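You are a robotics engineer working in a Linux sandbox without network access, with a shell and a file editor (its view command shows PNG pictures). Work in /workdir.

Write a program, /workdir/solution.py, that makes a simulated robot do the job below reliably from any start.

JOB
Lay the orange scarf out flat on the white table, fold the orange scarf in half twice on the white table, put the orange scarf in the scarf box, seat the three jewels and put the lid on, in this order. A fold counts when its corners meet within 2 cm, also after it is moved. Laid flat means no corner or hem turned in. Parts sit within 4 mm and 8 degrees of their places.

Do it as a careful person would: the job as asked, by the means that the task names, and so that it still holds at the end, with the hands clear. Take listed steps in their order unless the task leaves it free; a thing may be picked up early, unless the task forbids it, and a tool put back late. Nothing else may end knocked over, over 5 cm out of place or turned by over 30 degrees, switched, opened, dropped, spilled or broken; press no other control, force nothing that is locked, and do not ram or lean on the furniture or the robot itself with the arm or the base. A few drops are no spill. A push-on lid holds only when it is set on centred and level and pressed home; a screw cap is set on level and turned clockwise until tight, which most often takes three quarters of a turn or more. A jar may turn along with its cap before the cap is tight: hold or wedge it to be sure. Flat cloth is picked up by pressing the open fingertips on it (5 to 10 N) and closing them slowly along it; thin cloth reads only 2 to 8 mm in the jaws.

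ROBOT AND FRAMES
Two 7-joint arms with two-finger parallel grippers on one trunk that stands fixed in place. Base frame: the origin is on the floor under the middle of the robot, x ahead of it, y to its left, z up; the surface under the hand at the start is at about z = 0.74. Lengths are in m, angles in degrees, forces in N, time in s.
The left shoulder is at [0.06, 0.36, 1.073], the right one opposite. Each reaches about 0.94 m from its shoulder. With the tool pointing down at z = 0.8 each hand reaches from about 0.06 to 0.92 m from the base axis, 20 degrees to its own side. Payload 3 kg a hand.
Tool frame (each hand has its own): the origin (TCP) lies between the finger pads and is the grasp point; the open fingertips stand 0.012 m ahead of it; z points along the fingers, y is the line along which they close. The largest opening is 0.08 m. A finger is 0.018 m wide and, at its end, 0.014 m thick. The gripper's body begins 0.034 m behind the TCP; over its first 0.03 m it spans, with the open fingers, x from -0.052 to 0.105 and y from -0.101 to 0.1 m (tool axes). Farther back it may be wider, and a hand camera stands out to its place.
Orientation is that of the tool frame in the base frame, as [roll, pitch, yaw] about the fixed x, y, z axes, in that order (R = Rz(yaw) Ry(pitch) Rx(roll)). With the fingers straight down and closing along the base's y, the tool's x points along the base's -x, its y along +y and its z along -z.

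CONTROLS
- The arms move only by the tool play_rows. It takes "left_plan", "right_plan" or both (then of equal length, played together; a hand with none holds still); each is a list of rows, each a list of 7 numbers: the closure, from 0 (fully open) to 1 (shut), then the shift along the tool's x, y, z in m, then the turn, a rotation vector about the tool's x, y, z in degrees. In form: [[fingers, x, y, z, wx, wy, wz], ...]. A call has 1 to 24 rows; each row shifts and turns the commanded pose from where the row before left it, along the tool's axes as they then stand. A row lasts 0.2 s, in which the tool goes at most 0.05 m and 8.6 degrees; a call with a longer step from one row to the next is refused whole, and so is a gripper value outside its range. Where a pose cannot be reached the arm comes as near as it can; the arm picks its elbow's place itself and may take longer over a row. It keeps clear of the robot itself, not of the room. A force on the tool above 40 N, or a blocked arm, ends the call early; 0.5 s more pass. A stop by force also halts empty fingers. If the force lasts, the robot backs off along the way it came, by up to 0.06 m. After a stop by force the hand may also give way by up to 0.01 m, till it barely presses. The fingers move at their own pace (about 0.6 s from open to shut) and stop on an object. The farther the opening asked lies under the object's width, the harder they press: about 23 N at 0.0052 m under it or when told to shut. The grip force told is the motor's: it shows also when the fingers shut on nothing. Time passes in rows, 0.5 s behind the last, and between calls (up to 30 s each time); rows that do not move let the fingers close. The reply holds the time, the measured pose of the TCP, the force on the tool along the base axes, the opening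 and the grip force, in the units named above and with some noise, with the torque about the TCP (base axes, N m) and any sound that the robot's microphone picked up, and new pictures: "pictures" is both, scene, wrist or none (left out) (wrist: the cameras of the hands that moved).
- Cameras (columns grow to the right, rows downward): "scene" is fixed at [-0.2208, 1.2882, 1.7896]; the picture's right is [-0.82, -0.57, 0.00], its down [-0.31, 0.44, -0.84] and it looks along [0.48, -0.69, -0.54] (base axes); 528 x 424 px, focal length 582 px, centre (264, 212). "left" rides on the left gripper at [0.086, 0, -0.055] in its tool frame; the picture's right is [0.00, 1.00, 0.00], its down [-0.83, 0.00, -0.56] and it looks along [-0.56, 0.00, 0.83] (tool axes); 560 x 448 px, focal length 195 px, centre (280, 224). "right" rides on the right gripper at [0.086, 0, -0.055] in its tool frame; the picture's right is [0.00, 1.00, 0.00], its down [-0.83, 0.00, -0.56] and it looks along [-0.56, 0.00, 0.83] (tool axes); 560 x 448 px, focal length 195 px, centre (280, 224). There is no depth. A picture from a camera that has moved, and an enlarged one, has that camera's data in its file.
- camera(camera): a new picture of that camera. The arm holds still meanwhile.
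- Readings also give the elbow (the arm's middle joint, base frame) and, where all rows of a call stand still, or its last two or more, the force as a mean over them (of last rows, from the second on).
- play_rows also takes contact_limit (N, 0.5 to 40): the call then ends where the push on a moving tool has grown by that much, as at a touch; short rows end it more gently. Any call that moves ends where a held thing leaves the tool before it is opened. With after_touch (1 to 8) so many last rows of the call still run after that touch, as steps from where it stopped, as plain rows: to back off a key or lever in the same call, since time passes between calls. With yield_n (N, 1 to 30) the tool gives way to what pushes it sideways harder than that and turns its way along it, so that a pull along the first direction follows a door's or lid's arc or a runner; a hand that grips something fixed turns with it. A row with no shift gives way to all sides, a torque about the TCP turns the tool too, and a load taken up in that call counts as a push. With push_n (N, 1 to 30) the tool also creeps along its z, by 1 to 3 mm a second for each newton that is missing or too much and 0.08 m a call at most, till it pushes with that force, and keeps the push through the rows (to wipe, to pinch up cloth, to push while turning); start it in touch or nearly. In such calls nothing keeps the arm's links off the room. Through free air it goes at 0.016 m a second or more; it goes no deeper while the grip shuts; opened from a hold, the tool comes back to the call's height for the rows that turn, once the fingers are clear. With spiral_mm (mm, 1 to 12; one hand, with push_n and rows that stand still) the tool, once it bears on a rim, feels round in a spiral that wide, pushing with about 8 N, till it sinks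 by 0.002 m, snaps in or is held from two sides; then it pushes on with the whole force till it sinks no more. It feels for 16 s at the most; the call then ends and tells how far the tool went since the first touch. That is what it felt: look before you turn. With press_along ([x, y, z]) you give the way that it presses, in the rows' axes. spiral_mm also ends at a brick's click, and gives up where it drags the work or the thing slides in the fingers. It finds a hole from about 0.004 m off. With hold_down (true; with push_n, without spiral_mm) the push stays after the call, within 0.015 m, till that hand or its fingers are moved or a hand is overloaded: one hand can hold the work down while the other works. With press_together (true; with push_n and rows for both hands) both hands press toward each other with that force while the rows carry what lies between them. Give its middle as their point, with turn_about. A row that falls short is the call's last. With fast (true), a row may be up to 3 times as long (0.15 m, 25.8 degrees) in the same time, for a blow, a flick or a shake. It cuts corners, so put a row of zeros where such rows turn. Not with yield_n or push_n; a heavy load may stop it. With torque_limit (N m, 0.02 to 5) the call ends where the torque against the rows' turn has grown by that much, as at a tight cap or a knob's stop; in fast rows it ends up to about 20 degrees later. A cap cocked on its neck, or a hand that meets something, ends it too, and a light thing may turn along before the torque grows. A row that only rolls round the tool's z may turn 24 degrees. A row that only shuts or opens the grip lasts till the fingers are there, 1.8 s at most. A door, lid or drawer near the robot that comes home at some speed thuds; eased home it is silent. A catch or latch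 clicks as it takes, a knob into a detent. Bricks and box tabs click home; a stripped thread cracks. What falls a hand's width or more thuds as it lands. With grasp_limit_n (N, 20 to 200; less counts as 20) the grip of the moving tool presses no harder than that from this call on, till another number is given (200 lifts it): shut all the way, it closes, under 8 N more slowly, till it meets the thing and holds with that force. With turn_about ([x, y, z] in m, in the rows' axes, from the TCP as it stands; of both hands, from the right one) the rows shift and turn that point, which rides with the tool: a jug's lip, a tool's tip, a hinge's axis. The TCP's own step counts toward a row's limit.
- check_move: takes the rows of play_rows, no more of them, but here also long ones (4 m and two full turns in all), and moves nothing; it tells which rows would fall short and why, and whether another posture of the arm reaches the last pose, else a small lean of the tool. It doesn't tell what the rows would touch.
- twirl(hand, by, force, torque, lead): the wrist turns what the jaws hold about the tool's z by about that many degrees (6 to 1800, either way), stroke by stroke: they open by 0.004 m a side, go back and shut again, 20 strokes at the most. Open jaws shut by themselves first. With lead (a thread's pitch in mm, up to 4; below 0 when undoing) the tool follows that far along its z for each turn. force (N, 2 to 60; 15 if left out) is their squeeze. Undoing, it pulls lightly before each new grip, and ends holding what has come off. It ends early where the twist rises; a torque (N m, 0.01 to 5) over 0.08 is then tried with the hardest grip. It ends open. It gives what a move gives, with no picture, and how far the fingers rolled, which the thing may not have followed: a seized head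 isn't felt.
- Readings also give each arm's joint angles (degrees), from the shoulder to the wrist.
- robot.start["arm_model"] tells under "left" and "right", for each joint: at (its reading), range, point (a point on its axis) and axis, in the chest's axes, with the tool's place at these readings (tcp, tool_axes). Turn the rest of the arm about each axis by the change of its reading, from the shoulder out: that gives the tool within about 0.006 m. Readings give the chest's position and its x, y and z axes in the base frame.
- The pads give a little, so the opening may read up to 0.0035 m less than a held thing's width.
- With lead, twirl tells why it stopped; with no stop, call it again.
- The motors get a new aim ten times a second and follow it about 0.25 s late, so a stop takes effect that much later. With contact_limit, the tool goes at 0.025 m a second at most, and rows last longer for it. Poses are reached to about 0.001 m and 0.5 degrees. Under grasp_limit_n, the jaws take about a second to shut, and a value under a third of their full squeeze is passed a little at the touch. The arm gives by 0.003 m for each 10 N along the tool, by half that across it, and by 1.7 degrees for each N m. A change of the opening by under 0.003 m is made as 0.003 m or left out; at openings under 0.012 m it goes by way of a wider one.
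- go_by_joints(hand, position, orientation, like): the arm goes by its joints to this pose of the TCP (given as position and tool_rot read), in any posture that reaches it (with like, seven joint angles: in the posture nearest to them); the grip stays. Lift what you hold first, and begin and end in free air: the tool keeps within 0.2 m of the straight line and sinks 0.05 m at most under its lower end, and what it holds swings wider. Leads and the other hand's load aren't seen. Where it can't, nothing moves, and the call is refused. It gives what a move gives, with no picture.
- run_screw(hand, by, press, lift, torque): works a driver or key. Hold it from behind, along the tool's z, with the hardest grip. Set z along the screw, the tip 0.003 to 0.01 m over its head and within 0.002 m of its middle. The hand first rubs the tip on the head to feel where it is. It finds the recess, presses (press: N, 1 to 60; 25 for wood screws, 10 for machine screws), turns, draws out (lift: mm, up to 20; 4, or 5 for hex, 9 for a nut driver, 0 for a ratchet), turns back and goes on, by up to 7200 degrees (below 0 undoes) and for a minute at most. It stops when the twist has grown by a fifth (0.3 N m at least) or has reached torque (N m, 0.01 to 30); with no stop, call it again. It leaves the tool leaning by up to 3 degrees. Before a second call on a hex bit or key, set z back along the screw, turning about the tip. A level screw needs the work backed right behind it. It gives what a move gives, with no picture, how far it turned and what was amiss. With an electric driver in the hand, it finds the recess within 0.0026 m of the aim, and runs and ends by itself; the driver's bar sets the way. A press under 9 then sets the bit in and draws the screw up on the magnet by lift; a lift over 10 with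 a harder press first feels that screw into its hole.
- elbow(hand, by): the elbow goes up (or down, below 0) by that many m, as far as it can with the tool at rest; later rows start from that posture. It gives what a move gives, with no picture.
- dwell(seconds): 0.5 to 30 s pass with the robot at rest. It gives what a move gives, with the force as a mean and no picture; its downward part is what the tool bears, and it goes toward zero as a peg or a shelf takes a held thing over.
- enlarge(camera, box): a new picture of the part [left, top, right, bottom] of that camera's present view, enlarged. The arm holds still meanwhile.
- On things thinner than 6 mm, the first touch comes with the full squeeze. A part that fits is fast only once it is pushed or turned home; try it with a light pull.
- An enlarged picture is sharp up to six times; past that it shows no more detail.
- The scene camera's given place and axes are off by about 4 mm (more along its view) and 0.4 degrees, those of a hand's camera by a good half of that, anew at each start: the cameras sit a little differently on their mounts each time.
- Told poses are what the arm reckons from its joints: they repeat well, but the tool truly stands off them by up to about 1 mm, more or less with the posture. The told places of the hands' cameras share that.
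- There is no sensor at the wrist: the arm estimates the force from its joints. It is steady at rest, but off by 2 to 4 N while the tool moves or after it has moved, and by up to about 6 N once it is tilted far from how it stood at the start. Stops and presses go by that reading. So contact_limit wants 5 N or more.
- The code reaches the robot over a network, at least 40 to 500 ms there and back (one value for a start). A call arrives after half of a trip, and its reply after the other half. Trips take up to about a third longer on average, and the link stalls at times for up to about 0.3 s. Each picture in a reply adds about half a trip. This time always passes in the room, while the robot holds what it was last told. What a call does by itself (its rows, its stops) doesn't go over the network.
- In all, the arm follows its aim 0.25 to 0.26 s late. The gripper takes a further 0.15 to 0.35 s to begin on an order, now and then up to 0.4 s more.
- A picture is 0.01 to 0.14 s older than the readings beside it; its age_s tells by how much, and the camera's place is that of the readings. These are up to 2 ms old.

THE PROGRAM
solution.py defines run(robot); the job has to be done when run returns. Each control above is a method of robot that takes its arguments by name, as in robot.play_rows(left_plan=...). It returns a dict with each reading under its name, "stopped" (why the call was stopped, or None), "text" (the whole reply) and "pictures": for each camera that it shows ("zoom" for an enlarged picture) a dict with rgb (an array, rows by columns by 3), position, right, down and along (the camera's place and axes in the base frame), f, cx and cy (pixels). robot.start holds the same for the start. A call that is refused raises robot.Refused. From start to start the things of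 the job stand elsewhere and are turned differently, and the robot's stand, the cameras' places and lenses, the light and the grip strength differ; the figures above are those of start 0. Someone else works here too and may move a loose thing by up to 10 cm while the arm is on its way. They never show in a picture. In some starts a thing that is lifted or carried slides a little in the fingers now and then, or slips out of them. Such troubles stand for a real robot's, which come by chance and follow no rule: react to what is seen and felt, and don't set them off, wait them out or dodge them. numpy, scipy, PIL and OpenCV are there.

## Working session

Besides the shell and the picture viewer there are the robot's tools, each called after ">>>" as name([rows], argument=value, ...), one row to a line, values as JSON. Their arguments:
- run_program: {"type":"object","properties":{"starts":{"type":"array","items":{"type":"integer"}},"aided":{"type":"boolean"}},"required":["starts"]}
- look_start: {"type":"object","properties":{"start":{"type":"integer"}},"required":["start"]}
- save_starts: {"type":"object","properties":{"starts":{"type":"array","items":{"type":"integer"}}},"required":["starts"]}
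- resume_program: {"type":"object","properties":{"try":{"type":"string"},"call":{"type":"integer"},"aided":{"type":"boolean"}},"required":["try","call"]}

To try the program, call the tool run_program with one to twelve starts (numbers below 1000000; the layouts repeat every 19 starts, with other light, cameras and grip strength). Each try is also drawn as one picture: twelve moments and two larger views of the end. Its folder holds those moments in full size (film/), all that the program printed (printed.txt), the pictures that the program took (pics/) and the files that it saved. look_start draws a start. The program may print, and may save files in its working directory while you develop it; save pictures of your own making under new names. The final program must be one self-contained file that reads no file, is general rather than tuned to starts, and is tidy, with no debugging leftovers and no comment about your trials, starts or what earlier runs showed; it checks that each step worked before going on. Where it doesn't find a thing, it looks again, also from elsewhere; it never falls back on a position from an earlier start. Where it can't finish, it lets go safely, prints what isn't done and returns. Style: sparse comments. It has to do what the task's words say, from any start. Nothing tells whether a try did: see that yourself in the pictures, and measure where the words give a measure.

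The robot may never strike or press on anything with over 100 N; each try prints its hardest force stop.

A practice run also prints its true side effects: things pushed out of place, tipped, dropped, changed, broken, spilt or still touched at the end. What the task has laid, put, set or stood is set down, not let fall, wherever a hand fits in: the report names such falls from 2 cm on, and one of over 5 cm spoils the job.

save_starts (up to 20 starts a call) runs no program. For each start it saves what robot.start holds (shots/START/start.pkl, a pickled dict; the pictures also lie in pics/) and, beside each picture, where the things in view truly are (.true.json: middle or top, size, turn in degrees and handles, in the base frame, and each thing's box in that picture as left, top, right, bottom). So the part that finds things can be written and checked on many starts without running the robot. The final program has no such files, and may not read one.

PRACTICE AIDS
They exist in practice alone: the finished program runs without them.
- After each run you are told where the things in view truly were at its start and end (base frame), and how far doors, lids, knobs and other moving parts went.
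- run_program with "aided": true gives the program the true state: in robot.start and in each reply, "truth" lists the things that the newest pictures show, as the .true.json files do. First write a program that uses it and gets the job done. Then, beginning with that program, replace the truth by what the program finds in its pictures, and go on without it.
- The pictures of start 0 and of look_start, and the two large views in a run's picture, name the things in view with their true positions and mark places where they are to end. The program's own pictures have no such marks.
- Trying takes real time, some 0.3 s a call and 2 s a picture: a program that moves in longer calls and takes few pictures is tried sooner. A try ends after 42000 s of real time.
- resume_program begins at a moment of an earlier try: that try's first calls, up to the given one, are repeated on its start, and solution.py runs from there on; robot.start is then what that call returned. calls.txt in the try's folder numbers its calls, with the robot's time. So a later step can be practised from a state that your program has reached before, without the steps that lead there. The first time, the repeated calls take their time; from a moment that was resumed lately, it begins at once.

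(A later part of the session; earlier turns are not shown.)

```bash
cd /workdir; cat src/a_base.py; cat src/dev.py; cat build.sh
```

```text
"""Lays the scarf flat, folds it twice, packs it with the three jewels and closes the box."""
import cv2
import numpy as np
from scipy import ndimage
from scipy.optimize import least_squares
from scipy.spatial import cKDTree
from scipy.spatial.transform import Rotation
from scipy.stats import theilslopes

HANDS = ('left', 'right')
SIDE = {'left': 1, 'right': -1}
OTHER = {'left': 'right', 'right': 'left'}
OPEN = 0.08
TIP = 0.012
CAMERA_OFFSET = 0.086
REACH = 0.785
WIDE, FULL = (105, 0, 455, 280), (0, 0, 560, 448)
CARRY = 0.062

TABLE = 0.74
TABLE_SIZE = (0.51, 1.28)
SCARF = 0.35
BOX_SIZE, BOX_TOP = np.array([0.222, 0.278]), TABLE + 0.046
LID_SIZE, LID_TOP, RIBBON = np.array([0.231, 0.287]), TABLE + 0.020, 0.0225
INSERT_TOP = TABLE + 0.029
INSIDE, INSIDE_SIZE, BOX_FLOOR = (0.0, -0.028), (0.212, 0.212), TABLE + 0.004
POCKETS = {'ring': (-0.068, 0.108), 'round brooch': (0.0, 0.108), 'square brooch': (0.068, 0.108)}
WIDTH = {'ring': 0.029, 'round brooch': 0.040, 'square brooch': 0.028, 'lid': 0.025}
HEIGHT = {'ring': 0.024, 'round brooch': 0.018, 'square brooch': 0.017, 'lid': 0.043}
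DEPTH = {'ring': 0.013, 'round brooch': 0.008, 'square brooch': 0.008, 'lid': 0.018}


class Trouble(Exception):
    """A step did not work out."""


class GiveUp(Exception):
    """A step has been tried often enough."""


MISHAPS = (Trouble, ValueError, LookupError, cv2.error)  # the last three: a picture that nothing can be fitted to


# ---------------------------------------------------------------- geometry

def unit(v):
    return np.asarray(v, float) / np.linalg.norm(v)


def heading(v):
    return float(np.degrees(np.arctan2(v[1], v[0])))


def toward(yaw):
    return np.array([np.cos(np.radians(yaw)), np.sin(np.radians(yaw))])


def span(p, q):
    return np.linalg.norm(np.asarray(p)[..., :2] - np.asarray(q)[..., :2], axis=-1)


def nearest(angle, to, period=360):
    return to + (angle - to + period / 2) % period - period / 2


def raised(xy, z):
    xy = np.asarray(xy, float)
    return np.concatenate([xy, np.broadcast_to(z, xy.shape[:-1])[..., None]], -1)


def shoulder(hand):
    return np.array([0.06, 0.36 * SIDE[hand]])


def reaches(hand, xy, beyond=0.0):
    """Whether a hand gets to a place on the table with its fingers down; tilted, it gets a little beyond."""
    return span(xy, shoulder(hand)) < REACH + beyond


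def drawn_in(hand, xy):
    """The place itself, or the nearest one that a hand gets to with its fingers down."""
    return shoulder(hand) + (xy - shoulder(hand)) * min(1, REACH / span(xy, shoulder(hand)))


def easy_yaw(hand, xy):
    """The yaw at which the wrist is in the middle of its range."""
    return heading(np.asarray(xy)[:2] - shoulder(hand)) - 45 * SIDE[hand]


def tool_axes(pose):
    return Rotation.from_euler('ZXY', [pose[3], pose[5], 180 - pose[4]], degrees=True).as_matrix()


def within_reach(hand, xy, z, yaw, lean=0.0):
    """A pose whose fingers point outward just as far as the arm needs to get there."""
    away = toward(heading(np.asarray(xy) - shoulder(hand)) - yaw)
    for tilt in range(0, 44, 2):
        pose = np.array([*xy, z, yaw, lean + tilt * away[0], tilt * away[1]])
        fingers = tool_axes(pose)[:, 2]
        wrist = pose[:3] - 0.21 * fingers - raised(shoulder(hand), 1.073)
        if np.hypot(wrist @ fingers, np.linalg.norm(np.cross(wrist, fingers)) - 0.088) < 0.7:
            break
    return dict(xy=xy, z=z, yaw=yaw, lean=pose[4], roll=pose[5])


class Frame:
    """A place and a turn on the table."""

    def __init__(self, xy, yaw=0.0):
        self.xy, self.yaw = np.array(xy[:2], float), float(yaw)
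        self.axes = np.array([toward(yaw), toward(yaw + 90)])

    def at(self, a, b):
        return self.xy + np.stack(np.broadcast_arrays(a, b), -1) @ self.axes

    def local(self, points):
        return (np.asarray(points)[..., :2] - self.xy) @ self.axes.T

    def distance(self, points, size):
        beyond = np.abs(self.local(points)) - np.asarray(size) / 2
        return np.linalg.norm(np.maximum(beyond, 0), axis=-1) + np.minimum(beyond.max(-1), 0)

    def turning_to(self, other, share=0.5):
        """Frames that lead to the other one; they shift during this first share of the turn."""
        return [Frame(self.xy + min(part / share, 1) * (other.xy - self.xy), self.yaw + part * (other.yaw - self.yaw))
                for part in np.linspace(0, 1, 2 + int(abs(other.yaw - self.yaw) / 7.5))]

    def border(self, size):
        along, end = np.linspace(-0.5, 0.5, 25), np.full(25, 0.5)
        return self.at(np.r_[along, along, end, -end] * size[0], np.r_[end, -end, along, along] * size[1])

    def grid(self, size, step):
        a, b = (np.arange(-s / 2, s / 2, step) + step / 2 for s in size)
        return self.at(a[:, None], b[None, :])


def rectangle(points, yaw=None):
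    """The smallest rectangle round the points: its first axis is the one nearest yaw, or the short one."""
    centre, size, angle = cv2.minAreaRect((points * 1000).astype(np.float32))
    size = np.array(size) / 1000
    swap = size[0] > size[1] if yaw is None else abs(nearest(angle, yaw, 180) - yaw) > 45
    if swap:
        size, angle = size[::-1], angle + 90
    return Frame(np.array(centre) / 1000, nearest(angle, yaw or 0, 180)), size


# ---------------------------------------------------------------- vision

class View:
    """A picture with its camera, and with the table's colour made neutral."""

    def __init__(self, picture, white, mount):
        self.rgb = cv2.GaussianBlur((picture['rgb'] / white).astype(np.float32), (0, 0), 0.7)
        self.focal = picture['f']
        self.centre = np.array([picture['cx'], picture['cy']]) - 0.5
        self.told = (np.array(picture['position'], float),
                     np.array([picture['right'], picture['down'], picture['along']], float).T)
        self.set_mount(mount)

    def set_mount(self, mount):
        origin, axes = self.told
        self.origin = origin + axes @ mount[:3]
        self.axes = axes @ Rotation.from_rotvec(mount[3:]).as_matrix()

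    def pixel(self, points):
        local = (points - self.origin) @ self.axes
        return self.centre + self.focal * local[..., :2] / np.maximum(local[..., 2:], 1e-4)

    def ray(self, pixels):
        return raised((pixels - self.centre) / self.focal, 1.0) @ self.axes.T

    def on_level(self, pixels, z):
        ray = self.ray(pixels)
        return self.origin[:2] + ray[..., :2] * ((z - self.origin[2]) / ray[..., 2])[..., None]

    def sample(self, points):
        """The colours at a grid of points; black where they are out of view."""
        pixels = np.clip(self.pixel(points), -9, 9999).astype(np.float32)
        return cv2.remap(self.rgb, pixels[..., 0], pixels[..., 1], cv2.INTER_LINEAR)


def table_white(picture):
    """The colour cast of a picture from above, read off the table top."""
    view = View(picture, np.ones(3), np.zeros(6))
    pixels = view.sample(raised(Frame((0.63, 0.7 * view.origin[1])).grid((0.38, 0.6), 0.002), TABLE)).reshape(-1, 3)
    bright = pixels[pixels[:, 1] > 0.66 * np.percentile(pixels[:, 1], 70)]
    pale = bright[(bright.min(1) > 0.64 * bright.max(1)) & (bright.max(1) < 252)]
    return np.median(pale / pale[:, :1], 0)


class Colours:
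    """Colour classes of a white-balanced picture."""

    def __init__(self, rgb):
        red, green, blue = np.moveaxis(rgb + 2.0, -1, 0)
        self.seen = rgb.sum(-1) > 0
        self.warmth = warmth = 1 - blue / red
        hue = (green - blue) / np.maximum(red - blue, 1)
        lit = red > 22
        yellow = np.interp(red, (235, 254), (0.57, 0.67))  # overexposed orange looks yellower
        self.orange = lit & (warmth > 0.4) & (hue > 0.3) & (hue < yellow)
        self.bleached = (red > 248) & (warmth > 0.28) & (hue > 0.3) & (hue < 0.8)
        self.gold = lit & (warmth > 0.42) & (hue >= yellow + 0.02) & (hue < 0.9)
        self.golden = lit & (warmth > 0.25) & (hue >= yellow + 0.04) & (hue < 1.05)
        self.red = lit & (green < 0.82 * red) & (abs(blue - green) < 0.22 * (red - green))
        self.pink = (red > 130) & (green > 0.6 * red) & (green < 0.88 * red) & (blue > green)
        self.teal = (green > 1.4 * red) & (green > 45)
        self.purple = (green < 0.8 * red) & (blue - green > 0.35 * (red - green))
        self.warm = (warmth > 0.15) & (hue > 0.25) & (hue < 0.9)


def disc(radius):
    return cv2.getStructuringElement(cv2.MORPH_ELLIPSE, (2 * max(1, round(radius)) + 1,) * 2)


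def morph(mask, operation, radius):
    return cv2.morphologyEx(mask.astype(np.uint8), operation, disc(radius)).astype(bool)


def blobs(mask, least):
    """The connected parts of a mask that have at least so many cells, the largest first."""
    labels, _ = ndimage.label(mask)
    sizes = np.bincount(labels.ravel())[1:]
    return [labels == i + 1 for i in np.argsort(-sizes) if sizes[i] >= least]


def convex(mask):
    hull = cv2.convexHull(cv2.findNonZero(mask.astype(np.uint8)))
    return cv2.fillConvexPoly(np.zeros(mask.shape, np.uint8), hull, 1).astype(bool)


def cloth_mask(rgb, step):
    colours = Colours(rgb)
    core = morph(colours.orange | colours.bleached, cv2.MORPH_OPEN, 0.002 / step)
    parts = blobs(morph(core, cv2.MORPH_CLOSE, 0.009 / step), 4e-4 / step ** 2)
    body = max(parts, key=lambda part: (part & colours.orange).sum(), default=np.zeros_like(core))
    if (body & colours.orange).sum() < 3e-4 / step ** 2:
        return np.zeros_like(core)
    fringe = morph(body, cv2.MORPH_DILATE, 0.012 / step) & colours.warm
    jewel = morph(colours.gold & (colours.warmth > 0.5) & ~colours.bleached, cv2.MORPH_OPEN, 0.001 / step)
    mask = morph((body & core) | (fringe & ~jewel), cv2.MORPH_OPEN, 0.001 / step)
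    return ndimage.binary_fill_holes(blobs(morph(mask, cv2.MORPH_CLOSE, 0.008 / step), 1)[0])


def table_border(view, frame, width, depth):
    """How far along the frame's first axis the bright table top begins."""
    grid = frame.grid((depth, width), 0.001)
    rgb = view.sample(raised(grid, TABLE))
    light = rgb.min(-1)
    rise = np.where((rgb[6:, :, 0] > 0) & (rgb[:-6, :, 0] > 0), light[6:] - light[:-6], 0)
    profile = np.median(rise, 1)
    if profile.max() < 20:
        raise Trouble('the edge of the table was not seen')
    return frame.local(grid[3:-3, 0][profile > 0.7 * profile.max()])[:, 0].mean()


def rim_pixels(view, frame, size, top, reach):
    """Pixels on the outline of a purple cuboid, with the side and the height of each."""
    found = []
    blur = 14
    step = 2.5 * np.linalg.norm(raised(frame.xy, top) - view.origin) / view.focal / (blur - 2)
    inward = np.arange(reach + blur * step, -reach - blur * step, -step)
    for axis in (0, 1):
        for sign in (-1, 1):
            wall_shows = sign * frame.local(view.origin)[axis] > size[axis] / 2
            z = TABLE if wall_shows else top
            across = sign * (size[axis] / 2 + inward)[None, :]
            along = np.linspace(-0.42, 0.42, 28)[:, None] * size[1 - axis]
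            points = raised(frame.at(*((across, along) if axis == 0 else (along, across))), z)
            rgb = view.sample(points)
            colours = Colours(rgb)
            for line, green, purple, seen in zip(points, rgb[..., 1], colours.purple, colours.seen):
                first = np.argmax(purple)
                if not blur < first < len(line) - blur or not seen[first - blur:first + blur + 1].all():
                    continue
                drop = np.maximum(-np.diff(green[first - blur:first + blur + 1]), 0) ** 2
                if green[first - blur] > 1.3 * green[first + blur]:
                    edge = first - blur + 0.5 + drop @ np.arange(len(drop)) / drop.sum()
                    found.append([*view.pixel(line[0] + edge * (line[1] - line[0])), z, axis, sign])
    return np.array(found).reshape(-1, 5)


def rim_errors(view, rim, frame, size):
    axis = rim[:, 3].astype(int)
    local = frame.local(view.on_level(rim[:, :2], rim[:, 2]))
    return rim[:, 4] * local[np.arange(len(rim)), axis] - size[axis] / 2


def fit_cuboid(view, frame, size, top):
    """Refines the place of the box or the lid on its outline; None if the outline does not fit."""
    for reach in (0.04, 0.015, 0.008):
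        rim = rim_pixels(view, frame, size, top, reach)
        if min((rim[:, 3] == axis).sum() for axis in (0, 1)) < 16:
            return None
        fit = least_squares(lambda v: rim_errors(view, rim, Frame(v, v[2]), size), [*frame.xy, frame.yaw],
                            loss='soft_l1', f_scale=0.002, x_scale=[1, 1, 400])
        frame = Frame(fit.x, fit.x[2])
    return frame if np.median(np.abs(fit.fun)) < 0.004 and len(rim) > 50 else None


def find_cuboids(view, area):
    """The box and the lid among the purple things on the table."""
    step, found = 0.003, {}
    grid = area.grid(TABLE_SIZE, step)
    purple = Colours(view.sample(raised(grid, TABLE + 0.03))).purple
    purple = sum(blobs(purple, 12), np.zeros_like(purple))
    for group in blobs(morph(purple, cv2.MORPH_DILATE, 0.03 / step), 0.02 / step ** 2):
        blob = group & purple
        frame, size = rectangle(grid[blob])
        if np.abs(size - LID_SIZE).max() > 0.05:
            continue
        solid = blob.sum() * step ** 2 > 0.55 * size.prod()
        frame = fit_cuboid(view, frame, *((LID_SIZE, LID_TOP) if solid else (BOX_SIZE, BOX_TOP)))
        if frame:
            found['lid' if solid else 'box'] = frame
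    return found


def turned_to_insert(view, box):
    """The box's frame with its second axis toward the insert."""
    def warmth(end):
        strip = Frame(box.at(0, end * 0.1), box.yaw).grid((0.16, 0.04), 0.003)
        colours = Colours(view.sample(raised(strip, INSERT_TOP)))
        return np.median(colours.warmth[~colours.purple])
    return box if warmth(1) > warmth(-1) else Frame(box.xy, box.yaw + 180)


def find_jewels(view, grid, step, floor=TABLE, allowed=True):
    """The jewels that show on a grid over the table, as the points that each covers."""
    colours = Colours(view.sample(raised(grid, floor + 0.016)))
    found = {}

    def take(name, mask, least, most):
        mask = mask & allowed
        for group in blobs(morph(mask, cv2.MORPH_DILATE, 0.004 / step), least / step ** 2):
            blob = convex(group & mask)
            if least < blob.sum() * step ** 2 < most and (group & mask).sum() > 0.2 * blob.sum():
                found[name] = grid[blob]
                return

    red = morph((colours.red | colours.pink) & allowed, cv2.MORPH_OPEN, 0.002 / step)
    cloth = morph(colours.orange, cv2.MORPH_OPEN, 0.004 / step)
    take('round brooch', morph(colours.teal, cv2.MORPH_OPEN, 0.002 / step), 3e-4, 16e-4)
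    take('square brooch', red, 2e-4, 9e-4)
    free = ~morph(red, cv2.MORPH_DILATE, 0.016 / step) & ~morph(cloth, cv2.MORPH_CLOSE, 0.008 / step)
    take('ring', colours.gold & free, 3.5e-4, 16e-4)
    if 'ring' not in found and floor == TABLE:  # from straight above, only its thin rim shows
        take('ring', colours.golden & free & ~morph(cloth, cv2.MORPH_DILATE, 0.012 / step), 4.5e-4, 16e-4)
    return found


def axis_if_lying(view, ring, floor):
    """The yaw of the ring's axis if it lies on its side: it then shows no hole, and streaks along its axis."""
    rgb = view.sample(raised(ring.grid((0.018, 0.018), 0.0004), floor + 0.02))
    if Colours(rgb[5:-5, 5:-5]).gold.mean() < 0.65:
        return None
    return ring.yaw + 90 * np.argmin([np.abs(np.diff(rgb[..., 0], axis=axis)).mean() for axis in (0, 1)])


def sharpness(points, tip, radius):
    """The share of a disc round the tip that the cloth covers: a quarter at a flat corner."""
    return (span(points, tip) < radius).sum() * 1e-6 / (np.pi * radius ** 2)


def inward(points, tip):
    return unit(points[span(points, tip) < 0.05].mean(0) - tip)


def flare(points, tip, side, radius):
    """The angle between a frame at a tip of the cloth and its outline on one side, so far from the tip."""
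    ring = tip.local(points[np.abs(span(points, tip.xy) - radius) < 0.002])
    return np.degrees(np.arctan2(side * ring[:, 1], ring[:, 0])).max(initial=0)


class Sheet:
    """The scarf from above: its points a millimetre apart, and the four straight sides that fit its outline."""

    CORNERS = NEAR_LEFT, NEAR_RIGHT, FAR_RIGHT, FAR_LEFT = (-1, 1), (-1, -1), (1, -1), (1, 1)

    def __init__(self, points):
        self.points = points
        self.frame, self.size = rectangle(points, 0)
        self.area = len(points) * 1e-6
        local = self.frame.local(points)
        sides = {(axis, sign): self.fit_side(local, axis, sign) for axis in (0, 1) for sign in (-1, 1)}
        self.corner, self.tip, self.missing, self.blunt = {}, {}, {}, {}
        for key in self.CORNERS:
            (a, b), (c, d) = sides[0, key[0]], sides[1, key[1]]
            self.corner[key] = self.frame.at(*np.linalg.lstsq([[1, -a], [-c, 1]], [b, d], rcond=None)[0])
            self.tip[key] = points[np.argmax(local @ key)]
            self.missing[key] = span(points, self.corner[key]).min()
            near = local[span(points, self.tip[key]) < 0.04] * key
            self.blunt[key] = (near.max(0).sum() - near.sum(1).max()) / np.sqrt(2)
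        self.middle = np.mean(list(self.corner.values()), 0)
        self.sides = np.array([span(self.corner[key], self.corner[self.CORNERS[i - 3]]) for i, key in enumerate(self.CORNERS)])

    def fit_side(self, local, axis, sign):
        places = np.linspace(-0.38, 0.38, 15) * self.size[1 - axis]
        outmost = [sign * (sign * local[np.abs(local[:, 1 - axis] - place) < 0.002, axis]).max(initial=-1) for place in places]
        return theilslopes(outmost, places)[:2]

    def pointing(self, key):
        """A frame at a corner that points outward along its bisector."""
        return Frame(self.corner[key], self.frame.yaw + heading(key))

    def matches(self, size, slack):
        """Whether the near, right, far and left side are as long as those of a rectangle, with all its corners there."""
        return (np.abs(self.sides - np.tile(size[::-1], 2)).max() < slack and max(self.missing.values()) < slack
                and self.area > (1 - 3 * slack) * np.prod(size))

    def has_near_hem(self, slack):
        ends = self.tip[self.NEAR_LEFT], self.tip[self.NEAR_RIGHT]
        return (self.area > 0.6 * SCARF ** 2 and -slack < span(*ends) - SCARF < 0.02 and abs(heading(ends[0] - ends[1]) - 90) < 40
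                and cKDTree(self.points[::7]).query(np.linspace(*ends, 30))[0].max() < 0.015)


import os, pickle, sys, time  #D
class Dev:  #D
    def __init__(s):  #D
        s.truth, s.t, s.pics, s.cap = {}, 0, [], 170  #D
        try: s.start = int(os.getcwd().split('start')[-1])  #D
        except ValueError: s.start = 0  #D
        s.var = s.start // 19; s.tab = 0.024; s.t0 = time.time()  #D
    def log(s, *a):  #D
        f = lambda v: np.round(v, 4).tolist() if isinstance(v, (np.ndarray, float, np.floating)) else v  #D
        print(f'{s.t:5.0f}|{(time.time() - s.t0) / 60:.0f}', *map(f, a), file=open('log.txt', 'a'))  #D
    def reply(s, r):  #D
        s.t = r.get('clock', s.t); s.last = r  #D
        if time.time() - s.t0 > s.cap * 60: s.cap = 1e9; s.log('CAP'); raise SystemExit  #D
        if r.get('truth'): s.truth = {**s.truth, **{t['name']: t for t in r['truth']}}  #D
        ex = [x[:170] for x in r.get('text', '').split('\n') if not x.startswith(('left_', 'right_', 'chest', 'clock', 'left joints allow', 'right joints allow', 'stops so far')) and 'changed by as much as was asked' not in x]  #D
        if ex and s.t and 'zoom' not in r.get('pictures', {}): s.log('   TEXT', ex)  #D
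    def picture(s, r, hand, rig):  #D
        s.reply(r)  #D
        s.pics.append(dict(pic={**r['pictures']['zoom'], 'rgb': cv2.imencode('.jpg', np.ascontiguousarray(r['pictures']['zoom']['rgb']).astype(np.uint8), [cv2.IMWRITE_JPEG_QUALITY, 97, cv2.IMWRITE_JPEG_SAMPLING_FACTOR, cv2.IMWRITE_JPEG_SAMPLING_FACTOR_444])[1]}, tag=sys._getframe(2).f_code.co_name, hand=hand, t=s.t, truth=s.truth, pose=dict(rig.pose), mount=rig.mount[hand], white=rig.white.get(hand)))  #D
        pickle.dump(s.pics[-1], open('log.pkl', 'ab'))  #D
    def cloth(s, tag, *a):  #D
        t = s.truth.get('orange scarf', {}); c = np.array(t.get('own_corners', [[0, 0, 0]] * 4))  #D
        d = sorted(int(1000 * np.linalg.norm(c[i] - c[j])) for i in range(4) for j in range(i))  #D
        s.log(tag, *a, 'T', str(t.get('own_corners')).replace(' ', '').replace('0.', '.'), t.get('lies_open'), 'd', str(d).replace(' ', ''))  #D
    def trouble(s, trouble, rig):  #D
        import traceback; s.log('TROUBLE', trouble, [f.name for f in traceback.extract_tb(sys.exc_info()[2])], {h: p.round(3).tolist() for h, p in rig.pose.items()}, rig.width)  #D
    def true(s, name):  #D
        t = s.truth.get({'ring': 'scarf ring', 'box': 'scarf box', 'lid': 'scarf box lid'}.get(name, name), {})  #D
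        return t.get('centre'), t.get('yaw'), t.get('tilt')  #D
D = Dev()  #D
def print(*a, _p=print, **k):  #D
    _p(*a, **{'file': open('log.txt', 'a'), **k})  #D
#!/bin/bash
cd /workdir
cat src/a_base.py src/dev.py src/b_rig.py src/c_table.py src/d_scarf.py $(ls src/e_*.py 2>/dev/null) > /tmp/full.py
if [ "$1" = final ]; then cat src/a_base.py src/b_rig.py src/c_table.py src/d_scarf.py $(ls src/e_*.py 2>/dev/null) | grep -v '#D$' > solution.py; else cp /tmp/full.py solution.py; fi
python3 -m py_compile solution.py && wc -l solution.py
```

```bash
cd /workdir; cat dev/end52.py; python3 dev/end52.py; ls runs | tail -30; cat dev/fv.py
```

```text
import numpy as np
R={200:([0.73,0.393],[[0.614,0.432,0.748],[0.626,0.435,0.757],[0.618,0.436,0.745],[0.622,0.432,0.746]]),
201:([0.755,0.291],[[0.64,0.251,0.745],[0.647,0.262,0.746],[0.639,0.252,0.745],[0.647,0.245,0.757]]),
202:([0.646,0.211],[[0.555,0.282,0.748],[0.552,0.285,0.746],[0.554,0.287,0.745],[0.553,0.283,0.745]]),
203:([0.708,0.358],[[0.594,0.408,0.745],[0.61,0.415,0.745],[0.599,0.412,0.745],[0.598,0.408,0.747]]),
204:([0.638,0.336],[[0.54,0.279,0.754],[0.536,0.275,0.752],[0.536,0.274,0.753],[0.533,0.278,0.753]]),
205:([0.643,0.371],[[0.545,0.414,0.745],[0.552,0.417,0.758],[0.558,0.428,0.748],[0.566,0.43,0.746]]),
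206:([0.643,0.324],[[0.53,0.349,0.757],[0.53,0.348,0.745],[0.526,0.352,0.746],[0.526,0.352,0.747]]),
207:([0.751,0.282],[[0.645,0.342,0.745],[0.65,0.338,0.747],[0.645,0.345,0.745],[0.655,0.347,0.746]]),
208:([0.57,0.328],[[0.455,0.285,0.748],[0.47,0.28,0.759],[0.455,0.286,0.745],[0.458,0.294,0.745]]),
209:([0.596,0.359],[[0.485,0.408,0.745],[0.489,0.397,0.752],[0.485,0.404,0.753],[0.492,0.41,0.747]]),
210:([0.683,0.378],[[0.588,0.302,0.748],[0.588,0.302,0.745],[0.598,0.305,0.752],[0.591,0.306,0.752]]),
211:([0.706,0.352],[[0.585,0.351,0.745],[0.594,0.344,0.757],[0.585,0.351,0.753],[0.589,0.358,0.748]])}
if __name__=='__main__':
  for k,(m,c) in R.items():
    c=np.array(c)*1000; d=np.linalg.norm(c[:,None]-c,axis=-1); dxy=np.linalg.norm(c[:,None,:2]-c[:,:2],axis=-1)
    w=c[:,:2].mean(0)-np.array(m)*1000; a=np.arctan2(w[1],w[0])-np.pi/4; A=np.array([[np.cos(a),np.sin(a)],[-np.sin(a),np.cos(a)]])
    p=(c[:,:2]-c[:,:2].mean(0))@A.T
    print(k,'3D %.1f xy %.1f'%(d.max(),dxy.max()),np.unravel_index(d.argmax(),(4,4)),' '.join('(%3.0f,%3.0f,%2.0f)'%(u,v,z-744) for (u,v),z in zip(p,c[:,2])))
200 3D 15.3 xy 12.4 (np.int64(0), np.int64(1)) (  1,  6, 4) ( -1, -6,13) (  3,  1, 1) ( -2, -1, 2)
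201 3D 20.2 xy 17.0 (np.int64(1), np.int64(3)) (  2,  3, 1) (  1,-10, 2) (  4,  2, 1) ( -7,  5,13)
202 3D 5.9 xy 5.1 (np.int64(0), np.int64(2)) ( -2, -1, 4) (  1,  1, 2) (  3, -1, 1) ( -1,  1, 1)
203 3D 17.5 xy 17.5 (np.int64(0), np.int64(1)) ( -1,  7, 1) (  1,-11, 1) (  2,  1, 1) ( -2,  3, 3)
204 3D 7.1 xy 7.1 (np.int64(0), np.int64(3)) ( -3, -3,10) ( -0,  2, 8) ( -0,  2, 9) (  4, -1, 9)
205 3D 26.4 xy 26.4 (np.int64(0), np.int64(3)) ( -5, 12, 1) ( -4,  4,14) (  5, -4, 4) (  5,-12, 2)
206 3D 12.1 xy 5.7 (np.int64(0), np.int64(2)) ( -2, -1,13) ( -3, -0, 1) (  3,  1, 2) (  3,  1, 3)
207 3D 11.2 xy 11.2 (np.int64(0), np.int64(3)) ( -0,  4, 1) ( -5,  0, 3) (  3,  3, 1) (  2, -7, 2)
208 3D 23.2 xy 18.4 (np.int64(1), np.int64(3)) (  4,  3, 4) (-12,  1,15) (  4,  2, 1) (  5, -6, 1)
209 3D 14.2 xy 13.3 (np.int64(1), np.int64(3)) (  4,  1, 1) ( -8,  2, 8) (  0,  3, 9) (  3, -6, 3)
210 3D 12.6 xy 10.4 (np.int64(1), np.int64(2)) (  3,  2, 4) (  3,  2, 1) ( -7, -2, 8) (  0, -2, 8)
211 3D 17.4 xy 14.9 (np.int64(1), np.int64(3)) (  2,  2, 1) ( -9,  1,13) (  2,  2, 9) (  4, -6, 4)
050_start144
050_start145
050_start147
050_start148
050_start151
050_start152
050_start153
050_start154
050_start155
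050_start156
051_start157
051_start158
051_start159
051_start160
051_start161
051_start162
051_start163
051_start164
052_start200
052_start201
052_start202
052_start203
052_start204
052_start205
052_start206
052_start207
052_start208
052_start209
052_start210
052_start211
# pictures of final builds
import sys,glob,json,numpy as np,cv2
sys.path[:0]=['/workdir/old','/workdir/dev']
from final_052 import *
from v import sheet
def pics(run):
    r,s=run.split('_'); out=[]
    for f in sorted(glob.glob(f'/workdir/runs/{r}_start{s}/pics/*_zoom.json'),key=lambda f:int(f.split('/')[-1].split('_')[0])):
        j=json.load(open(f)); j['n']=int(f.split('/')[-1].split('_')[0]); j['file']=f[:-4]+'png'; out.append(j)
    return out
def view(j,white=None):
    j=dict(j,rgb=cv2.imread(j['file'])[...,::-1]); return View(j,np.ones(3) if white is None else white,np.zeros(6))
if __name__=='__main__':
    ims=[];kw={}
    for a in sys.argv[1:]:
        if '=' in a: k,v=a.split('='); kw[k]=int(v); continue
        run,_,sel=a.partition(':'); P=pics(run)
        if not sel: print(run,' '.join(f"{p['n']}@{p['position'][2]:.2f}" for p in P)); continue
        for x in sel.split(','):
            a0,b0=map(int,x.split('..')) if '..' in x else (int(x),int(x))
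            ims+=[(cv2.imread(p['file'])[...,::-1],f"{run[-3:]}:{p['n']}") for p in P if a0<=p['n']<=b0]
    if ims: sheet(ims,**kw)
```

```bash
cd /workdir; python3 dev/fv.py 052_202 | sed -n 1,200p | tail -120; cat runs/052_start202/printed.txt
```

```text
052_202 2@1.24 3@1.24 6@1.24 10@1.05 13@1.17 15@1.05 19@1.06 22@1.17 24@1.05 27@1.18 29@0.92 42@0.92 56@0.92 69@1.18 80@1.31 82@1.30 85@1.05 104@1.08 118@1.16 128@1.16 137@1.16 157@1.26 158@1.25 160@1.26 162@1.18 176@1.07 190@1.16 208@1.19 219@1.18 227@1.19 243@1.19 263@1.19 271@1.18 282@0.96 283@0.96 285@0.90 286@0.91 292@1.19 308@1.19 317@1.18 319@1.19 330@0.96 331@0.95 333@0.89 334@0.89 340@1.19 342@1.19 351@1.18 353@1.18 355@1.05 361@1.19 378@1.05 386@1.06 388@1.04 390@0.92 403@1.04 405@0.92 419@1.04 421@0.92 436@1.05 447@1.24 448@1.24 450@1.24 453@1.05 465@1.06 467@1.05 482@1.30 483@1.30 485@1.31 488@1.26 489@1.25 491@1.26 493@1.23 494@1.23 496@1.24 498@1.05 500@1.06 505@1.30 506@1.31 508@1.30 510@1.25 511@1.25 513@1.25 515@1.24 516@1.24 518@1.23 521@1.06 523@1.05 528@1.30 529@1.30 531@1.30 533@1.25 534@1.25 536@1.26 538@1.23 539@1.23 541@1.23 543@1.05 545@1.06 550@1.30 551@1.31 553@1.30 556@1.25 557@1.26 559@1.26 561@1.24 562@1.24 564@1.23 568@1.05 570@1.05 575@1.30 576@1.30 578@1.30 580@1.25 581@1.26 583@1.25 585@1.23 586@1.23 588@1.23 591@1.06 593@1.06 598@1.31 599@1.30 601@1.31 603@1.26 604@1.25 606@1.26 608@1.24 609@1.23 611@1.24 613@1.05 615@1.05 620@1.31 621@1.31 623@1.31 626@1.25 627@1.25 629@1.26 631@1.23 632@1.24 634@1.24 636@1.06 638@1.05 643@1.31 644@1.30 646@1.31 648@1.25 649@1.26 651@1.26 653@1.24 654@1.23 656@1.23 660@1.05 662@1.05 668@1.30 669@1.30 671@1.30 673@1.26 674@1.25 676@1.26 678@1.24 679@1.24 681@1.24 683@1.06 685@1.05 690@1.30 691@1.30 693@1.31 695@1.25 696@1.25 698@1.26 700@1.23 701@1.23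 703@1.23 706@1.06 708@1.06 713@1.30 714@1.30 716@1.31 718@1.26 719@1.25 721@1.26 723@1.23 724@1.23 726@1.24 728@1.06 730@1.06 735@1.31 736@1.30 738@1.30 740@1.26 741@1.25 743@1.26 745@1.24 746@1.23 749@1.23 753@1.06 755@1.06 760@1.30 761@1.30 763@1.30 765@1.25 766@1.26 768@1.26 770@1.24 771@1.23 773@1.24 775@1.05 777@1.05 782@1.31 783@1.30 785@1.31 787@1.25 788@1.25 790@1.25 792@1.23 793@1.23 796@1.23 798@1.06 800@1.05 805@1.30 806@1.30 808@1.30 810@1.25 811@1.25 813@1.25 815@1.23 816@1.23 818@1.24 820@1.05 822@1.06 827@1.30 828@1.30 830@1.30 832@1.26 833@1.25 835@1.26 837@1.23 838@1.24 840@1.24 845@1.05 847@1.06 852@1.31 853@1.31 855@1.30 857@1.26 858@1.25 860@1.25 862@1.24 863@1.23 865@1.23 867@1.06 869@1.06 874@1.30 875@1.30 877@1.30 879@1.26 880@1.25 882@1.26 884@1.23 885@1.23 887@1.23 889@1.05 891@1.06 897@1.30 898@1.30 900@1.30 902@1.26 903@1.25 905@1.26 907@1.23 908@1.23 910@1.23 912@1.05 914@1.06 919@1.31 920@1.30 922@1.31 924@1.26 925@1.25 927@1.25 929@1.23 930@1.23 932@1.23 936@1.05 938@1.06 944@1.31 945@1.30 947@1.31 949@1.26 950@1.25 952@1.26 954@1.23 955@1.23 957@1.23 959@1.05 961@1.06
Trying again: the second corner was not pinched.
Trying again: stopped in row 5 (right hand): the held thing left the tool; the commanded pose is now the measured one.
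Trying again: stopped in row 5 (left hand): the held thing left the tool; the commanded pose is now the measured one.
While letting go: the lid was missed.
Trying again: the box or the lid is not where it was.
Trying again: the box or the lid is not where it was.
Trying again: the box or the lid is not where it was.
Trying again: the box or the lid is not where it was.
Trying again: the box or the lid is not where it was.
Trying again: the box or the lid is not where it was.
Trying again: the box or the lid is not where it was.
Trying again: the box or the lid is not where it was.
Trying again: the box or the lid is not where it was.
Trying again: the box or the lid is not where it was.
Trying again: the box or the lid is not where it was.
Trying again: the box or the lid is not where it was.
Trying again: the box or the lid is not where it was.
Trying again: the box or the lid is not where it was.
Trying again: the box or the lid is not where it was.
Trying again: the box or the lid is not where it was.
Trying again: the box or the lid is not where it was.
Trying again: the box or the lid is not where it was.
Trying again: the box or the lid is not where it was.
Trying again: the box or the lid is not where it was.
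Trying again: the box or the lid is not where it was.
Not done: putting the lid on.
```

```bash
cd /workdir; python3 dev/fv.py 052_202:453,465,467,482,485,488,491,496,498,500 cols=4 w=480; grep -n "^\s*4[5-9][0-9]\b" runs/052_start202/calls.txt | cut -c1-200 | head -50
```

```text
450:450 1028.3 s enlarge
451:451 1028.7 s enlarge
452:452 1031.9 s play_rows
453:453 1032.1 s enlarge
454:454 1036.1 s play_rows
455:455 1036.3 s enlarge
456:456 1036.8 s enlarge
457:457 1040.4 s play_rows
458:458 1040.7 s enlarge
459:459 1044.4 s play_rows
460:460 1044.6 s enlarge
461:461 1045.0 s enlarge
462:462 1048.3 s play_rows
463:463 1048.6 s enlarge
464:464 1053.4 s play_rows
465:465 1053.6 s enlarge
466:466 1056.6 s play_rows
467:467 1056.9 s enlarge
468:468 1058.3 s play_rows
469:469 1059.6 s play_rows
470:470 1063.4 s play_rows
471:471 1066.1 s play_rows
472:472 1066.3 s enlarge
473:473 1066.7 s enlarge
474:474 1069.9 s play_rows
475:475 1070.1 s enlarge
476:476 1074.0 s play_rows
477:477 1074.2 s enlarge
478:478 1074.6 s enlarge
479:479 1078.2 s play_rows
480:480 1078.4 s enlarge
481:481 1082.1 s play_rows
482:482 1082.3 s enlarge
483:483 1082.7 s enlarge
484:484 1086.1 s play_rows
485:485 1086.3 s enlarge
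486:486 1091.2 s play_rows
487:487 1091.4 s enlarge
488:488 1093.7 s play_rows
489:489 1093.9 s enlarge
490:490 1095.4 s play_rows
491:491 1096.7 s play_rows
492:492 1100.6 s play_rows
493:493 1104.0 s play_rows
494:494 1104.3 s enlarge
495:495 1104.6 s enlarge
496:496 1107.5 s play_rows
497:497 1107.8 s enlarge
498:498 1111.6 s play_rows
499:499 1111.8 s enlarge
```

View /workdir/pics/a.png

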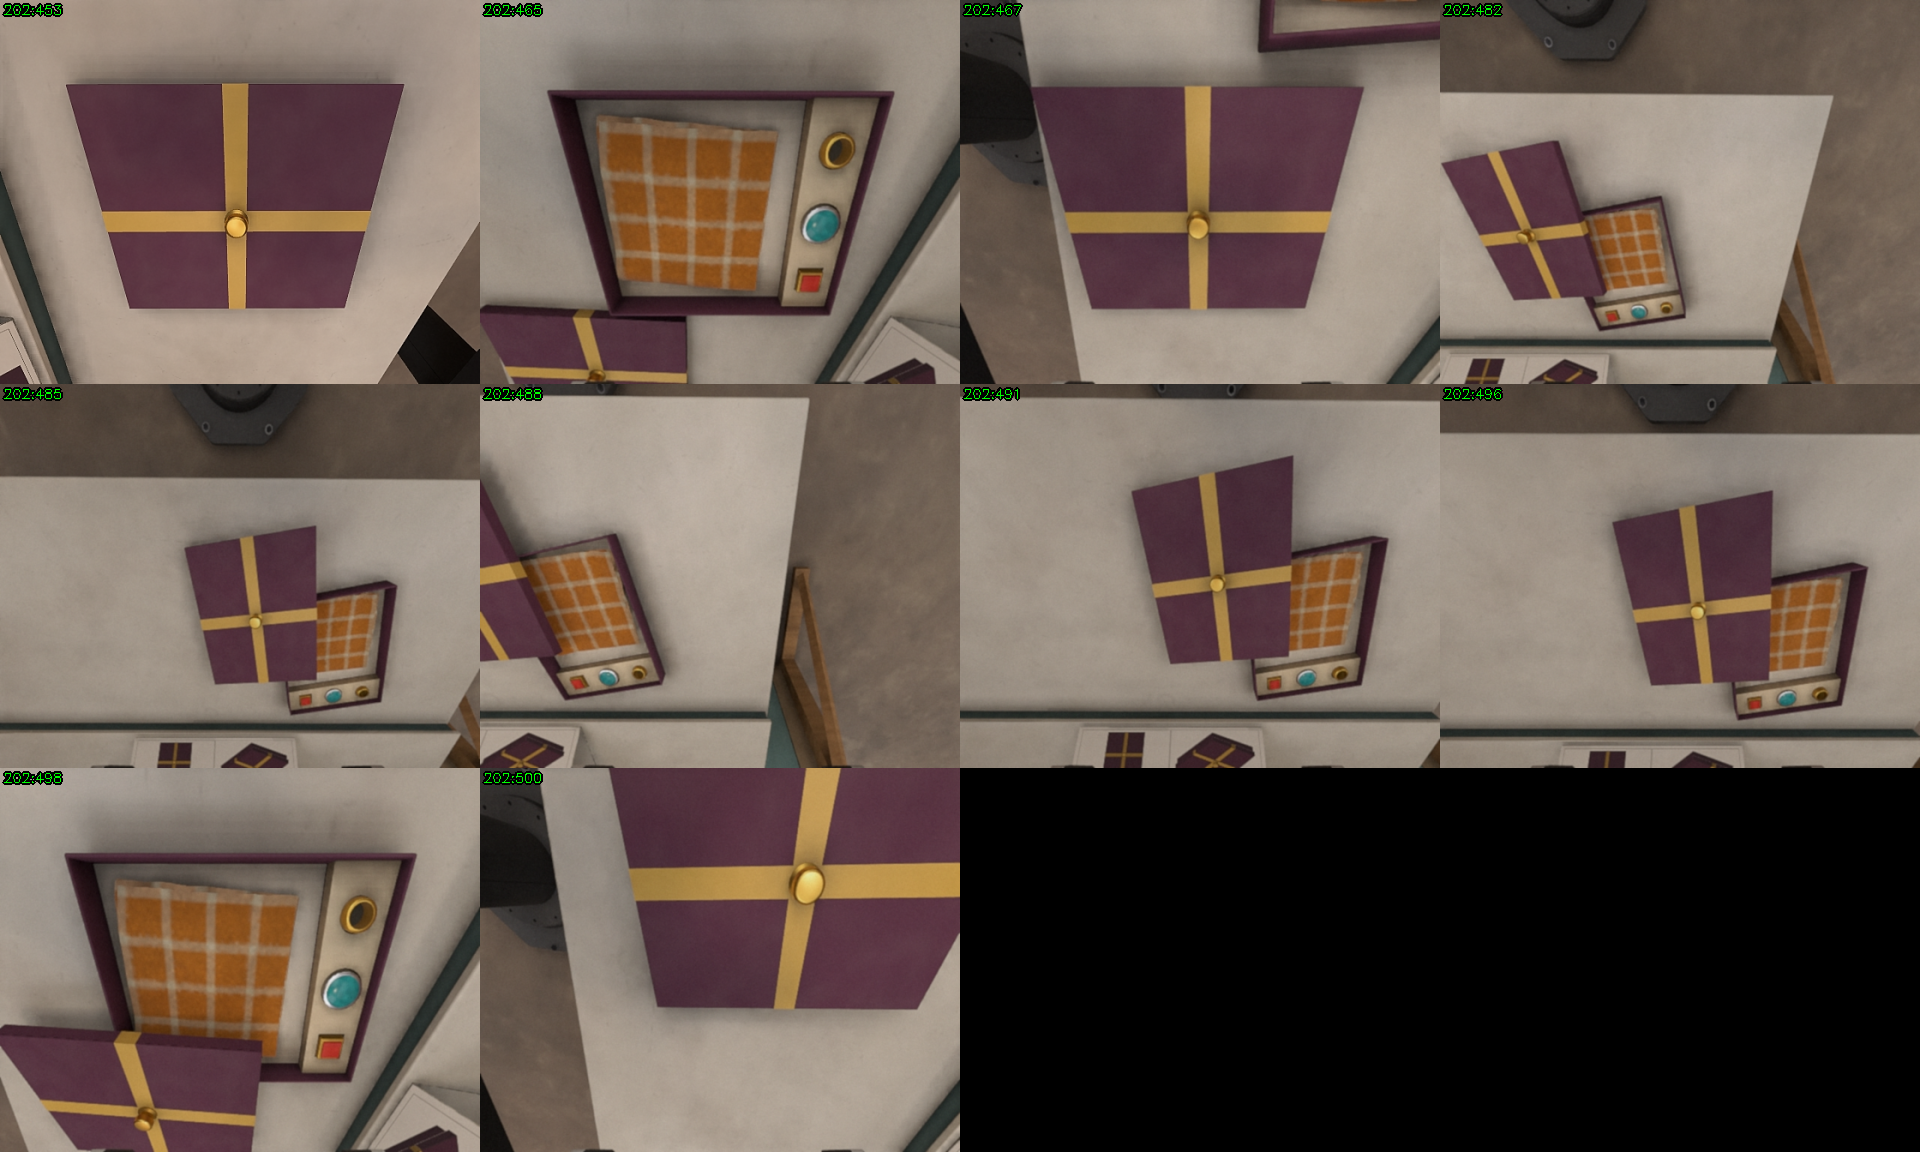

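```bash
cd /workdir; cat dev/st52.py; timeout 400 python3 dev/st52.py 052 205 207 208 2>&1 | cut -c1-200; cat exp/e_probe_ring.py
```

```text
import sys; sys.path[:0]=['/workdir/dev']
from fv import *
def sheet_at(p,wh,edge):
    v=view(p,wh); grid=Frame((edge+.23,v.origin[1])).grid((.54,.8),.001); rgb=v.sample(raised(grid,TABLE+.002))
    beyond,red=grid[...,0]<edge+.003,rgb[...,0]; rgb[beyond&(red<1.5*rgb[...,2])&(red<1.4*np.median(red[beyond]))]=0
    return Sheet(grid[cloth_mask(rgb,.001)])
def stages(run):
    P=pics(run); z=[p['position'][2] for p in P]
    F=[i for i in range(len(P)-4) if all(.93<z[i+k]<.975 for k in(0,1)) and all(.87<z[i+k]<.93 for k in(2,3)) and P[i+1]['n']==P[i]['n']+1]
    return P,F[-2],F[-1]
if __name__=='__main__':
  for s in sys.argv[2:]:
    run=f'{sys.argv[1]}_{s}'; P,a,b=stages(run); wh=table_white(dict(P[0],rgb=cv2.imread(P[0]['file'])[...,::-1]))
    edge=round(P[a-1]['position'][0]-.034,3); edge=.371 if edge<.396 else .421
    o=[]
    for i in (a-2,a-1,a+4,a+5,b-1,b+4,b+5):
        sh=sheet_at(P[i],wh,edge); m=lambda v:'/'.join('%d'%round(x*1000) for x in v)
        if i in(a-2,a-1,b-1): o.append(f"{P[i]['n']} near {m([sh.tip[k][0]-edge for k in Sheet.CORNERS[:2]])} over {m([SCARF+edge-sh.corner[k][0] for k in Sheet.CORNERS[:1:-1]])}")
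        else: o.append(f"{P[i]['n']} {m(sh.sides)}")
    print(s,' | '.join(o))
205 174 near -9/-5 over 38/32 | 182 near -12/-6 over 51/50 | 204 357/162/347/167 | 220 355/162/358/164 | 229 near -21/-22 over 20/17 | 251 158/175/160/181 | 259 160/174/166/181
207 200 near 37/34 over -27/-36 | 207 near -10/-17 over 21/14 | 231 357/173/347/177 | 247 355/173/348/175 | 258 near -13/-24 over 13/15 | 282 172/181/181/174 | 284 176/180/180/177
208 212 near 39/34 over -37/-42 | 220 near -11/-19 over 13/7 | 242 360/177/355/178 | 258 360/177/356/178 | 266 near -13/-22 over 14/14 | 288 177/183/182/179 | 296 177/183/183/180
def run(robot):
    rig = Rig(robot); b = Bench(rig); sc = Scarf(rig, b); laid = False
    for _ in range(7):
        try:
            b.prepare()
            if not laid:
                b.bring_to_left('ring'); b.take_jewel('left', 'ring')
                spots = b.work.grid((0.3, 0.3), 0.015).reshape(-1, 2)
                b.set_down('left', Frame(max(spots, key=lambda xy: min(b.room(xy), 0.17) - 0.2 * span(xy, (0.5, 0.1)))))
                ring = b.locate('left', 'ring')
                yaw = heading(ring.xy - shoulder('left')) + (-85, -50, -15, 20, 55, 85)[D.start % 6]
                D.log('probe', ring.xy, yaw, b.room(ring.xy, 'ring'))
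                b.grip_jewel('left', 'ring', yaw, -45, TABLE, 0.019)
                rig.go('left', lean=20)
                b.lower('left', ring.xy, yaw, TABLE + 0.03, TABLE + 0.017)
                b.jewels['ring'] = ring.xy; b.release('left'); laid = True
            b.seat('ring')
            D.log('SEATED', D.true('ring')); break
        except Trouble as trouble:
            D.trouble(trouble, rig); let_go(b, sc)
        except Exception:
            import traceback; D.log('CRASH', traceback.format_exc()); break
    rig.park(*HANDS)
```

```bash
cd /workdir; cat dev/lay4.py | head -40; timeout 100 python3 dev/lay4.py 050 2>&1 | tail -40 | cut -c1-220; grep -h "SHORT_OF =\|ASIDE =" old/src_04*/d_scarf.py old/src_05*/d_scarf.py; ls old; nproc
```

```text
# lay4.py runs: corner offsets (mm) of layers 2,3,4(top) from layer 1, along the second (u) and first (v) fold
import sys,re,glob,numpy as np
def C(l):
    m=re.search(r' T (\[\[.*?\]\])',l); return np.array(eval(m.group(1))) if m else None
R={}
for run in sys.argv[1].split(','):
  for d in sorted(glob.glob(f'/workdir/runs/{run}_start*'),key=lambda d:int(d.split('start')[-1])):
    try: L=open(d+'/log.txt').read().split('\n')
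    except FileNotFoundError: continue
    w=[i for i,l in enumerate(L) if ' way ' in l]
    if not w: continue
    i=w[-1]; way=float(L[i].split(' way ')[1].split()[0])
    pk=[l for l in L[i:] if ' packed ' in l and C(l) is not None]
    if not pk: continue
    pl=[j for j in range(i) if ' placed ' in L[j]]
    flat=[C(l) for l in L[:pl[-2]] if ' watch ' in l][-1]; m=flat[:,:2].mean(0)
    order=[int(np.argmax((flat[:,:2]-m)@k)) for k in ((1,-1),(-1,-1),(-1,1),(1,1))]
    ws=[l for l in L[pl[-1]:i] if ' watch ' in l]
    def off(c,diag):
        a=np.radians(diag-45); A=np.array([[np.cos(a),np.sin(a)],[-np.sin(a),np.cos(a)]]); p=c[order][:,:2]@A.T*1000; return p[1:]-p[0]
    st={'fold2':off(C(ws[0]),45),'wiped':off(C(ws[1]),45),'box':off(C(pk[0]),way),'end':off(C(pk[-1]),way)}
    print(d.split('/')[-1].replace('start',''),*[f"{k} "+'/'.join(f'{u:.0f},{v:.0f}' for u,v in o) for k,o in st.items()],sep=' | ')
    for k,o in st.items(): R.setdefault(k,[]).append(o)
for k,o in R.items(): print(k,'mean',np.mean(o,0).round(1).tolist(),'sd',np.std(o,0).round(1).tolist())
050_139 | fold2 -2,-1/4,1/-5,0 | wiped -2,-1/4,1/-4,0 | box -4,-2/-2,-3/-10,-3 | end -3,-2/-1,-3/-9,-4
050_142 | fold2 -5,-5/2,3/-5,0 | wiped -5,-5/2,3/-5,0 | box -7,-7/-4,1/-12,0 | end -7,-5/-3,5/-10,9
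050_144 | fold2 -3,-3/6,2/-3,-3 | wiped -2,-2/7,2/-2,-2 | box -2,-5/2,-2/-12,-3 | end -2,-5/2,-2/-12,-2
050_145 | fold2 5,-13/7,-1/-3,-16 | wiped 5,-13/7,-1/-3,-16 | box 2,-15/2,-5/-8,-15 | end 3,-14/2,-4/-7,-13
050_147 | fold2 -3,-4/4,-1/-3,-9 | wiped -3,-4/5,-1/-1,-7 | box -4,-7/2,-3/-8,-8 | end -4,-7/2,-3/-8,-8
050_148 | fold2 -3,-1/10,-3/-1,-7 | wiped -2,-1/11,-3/1,-6 | box -3,-3/7,-6/-6,-10 | end -3,-3/7,-6/-6,-10
050_151 | fold2 -18,-13/9,1/-2,2 | wiped -18,-13/9,1/-2,2 | box -19,-12/3,0/-8,2 | end -19,-12/3,0/-8,2
050_152 | fold2 -2,-4/4,0/1,-1 | wiped -2,-4/4,0/2,-1 | box -3,-6/-2,-1/-11,-2 | end -3,-6/-2,-1/-10,-2
050_153 | fold2 -1,-8/4,-1/0,-3 | wiped -1,-8/4,-1/0,-3 | box -1,-10/4,-5/-6,-4 | end -1,-10/3,-5/-6,-4
050_154 | fold2 2,-9/9,-4/-1,-9 | wiped 2,-9/10,-4/-1,-7 | box 1,-11/6,-7/-6,-9 | end 1,-11/6,-7/-6,-9
050_155 | fold2 -2,-3/7,-2/1,-6 | wiped -2,-3/7,-2/1,-6 | box -2,-5/3,-3/-6,-6 | end -3,-5/2,-4/-6,-6
050_156 | fold2 1,-5/10,-3/0,-11 | wiped 1,-5/10,-3/0,-11 | box 2,-8/7,-9/-4,-16 | end 2,-8/6,-9/-3,-15
fold2 mean [[-2.6, -5.8], [6.3, -0.7], [-1.8, -5.2]] sd [[5.3, 4.0], [2.6, 2.1], [2.0, 5.1]]
wiped mean [[-2.4, -5.7], [6.7, -0.7], [-1.2, -4.8]] sd [[5.3, 4.0], [2.8, 2.1], [2.0, 5.0]]
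box mean [[-3.3, -7.5], [2.3, -3.6], [-8.0, -6.0]] sd [[5.4, 3.6], [3.4, 2.9], [2.5, 5.4]]
end mean [[-3.2, -7.3], [2.3, -3.3], [-7.6, -5.2]] sd [[5.4, 3.5], [2.9, 3.5], [2.4, 6.4]]
    SHORT_OF = {1: 0.0215, 2: 0.018}  # where the fingertips end before the far hem, by the layers that they fold over
    SHORT_OF = {1: 0.0205, 2: 0.021}  # where the fingertips end before the far hem, by the layers that they fold over
    SHORT_OF = {1: 0.0205, 2: 0.021}  # where the fingertips end before the far hem, by the layers that they fold over
    SHORT_OF = {1: {'left': 0.0225, 'right': 0.016}, 2: {'left': 0.022, 'right': 0.022}}
    ASIDE = {1: -0.0045, 2: 0.003}
final_052.py
src_014
src_015
src_031
src_032
src_034
src_041
src_047
src_048
src_050
src_050b
src_052
2
```

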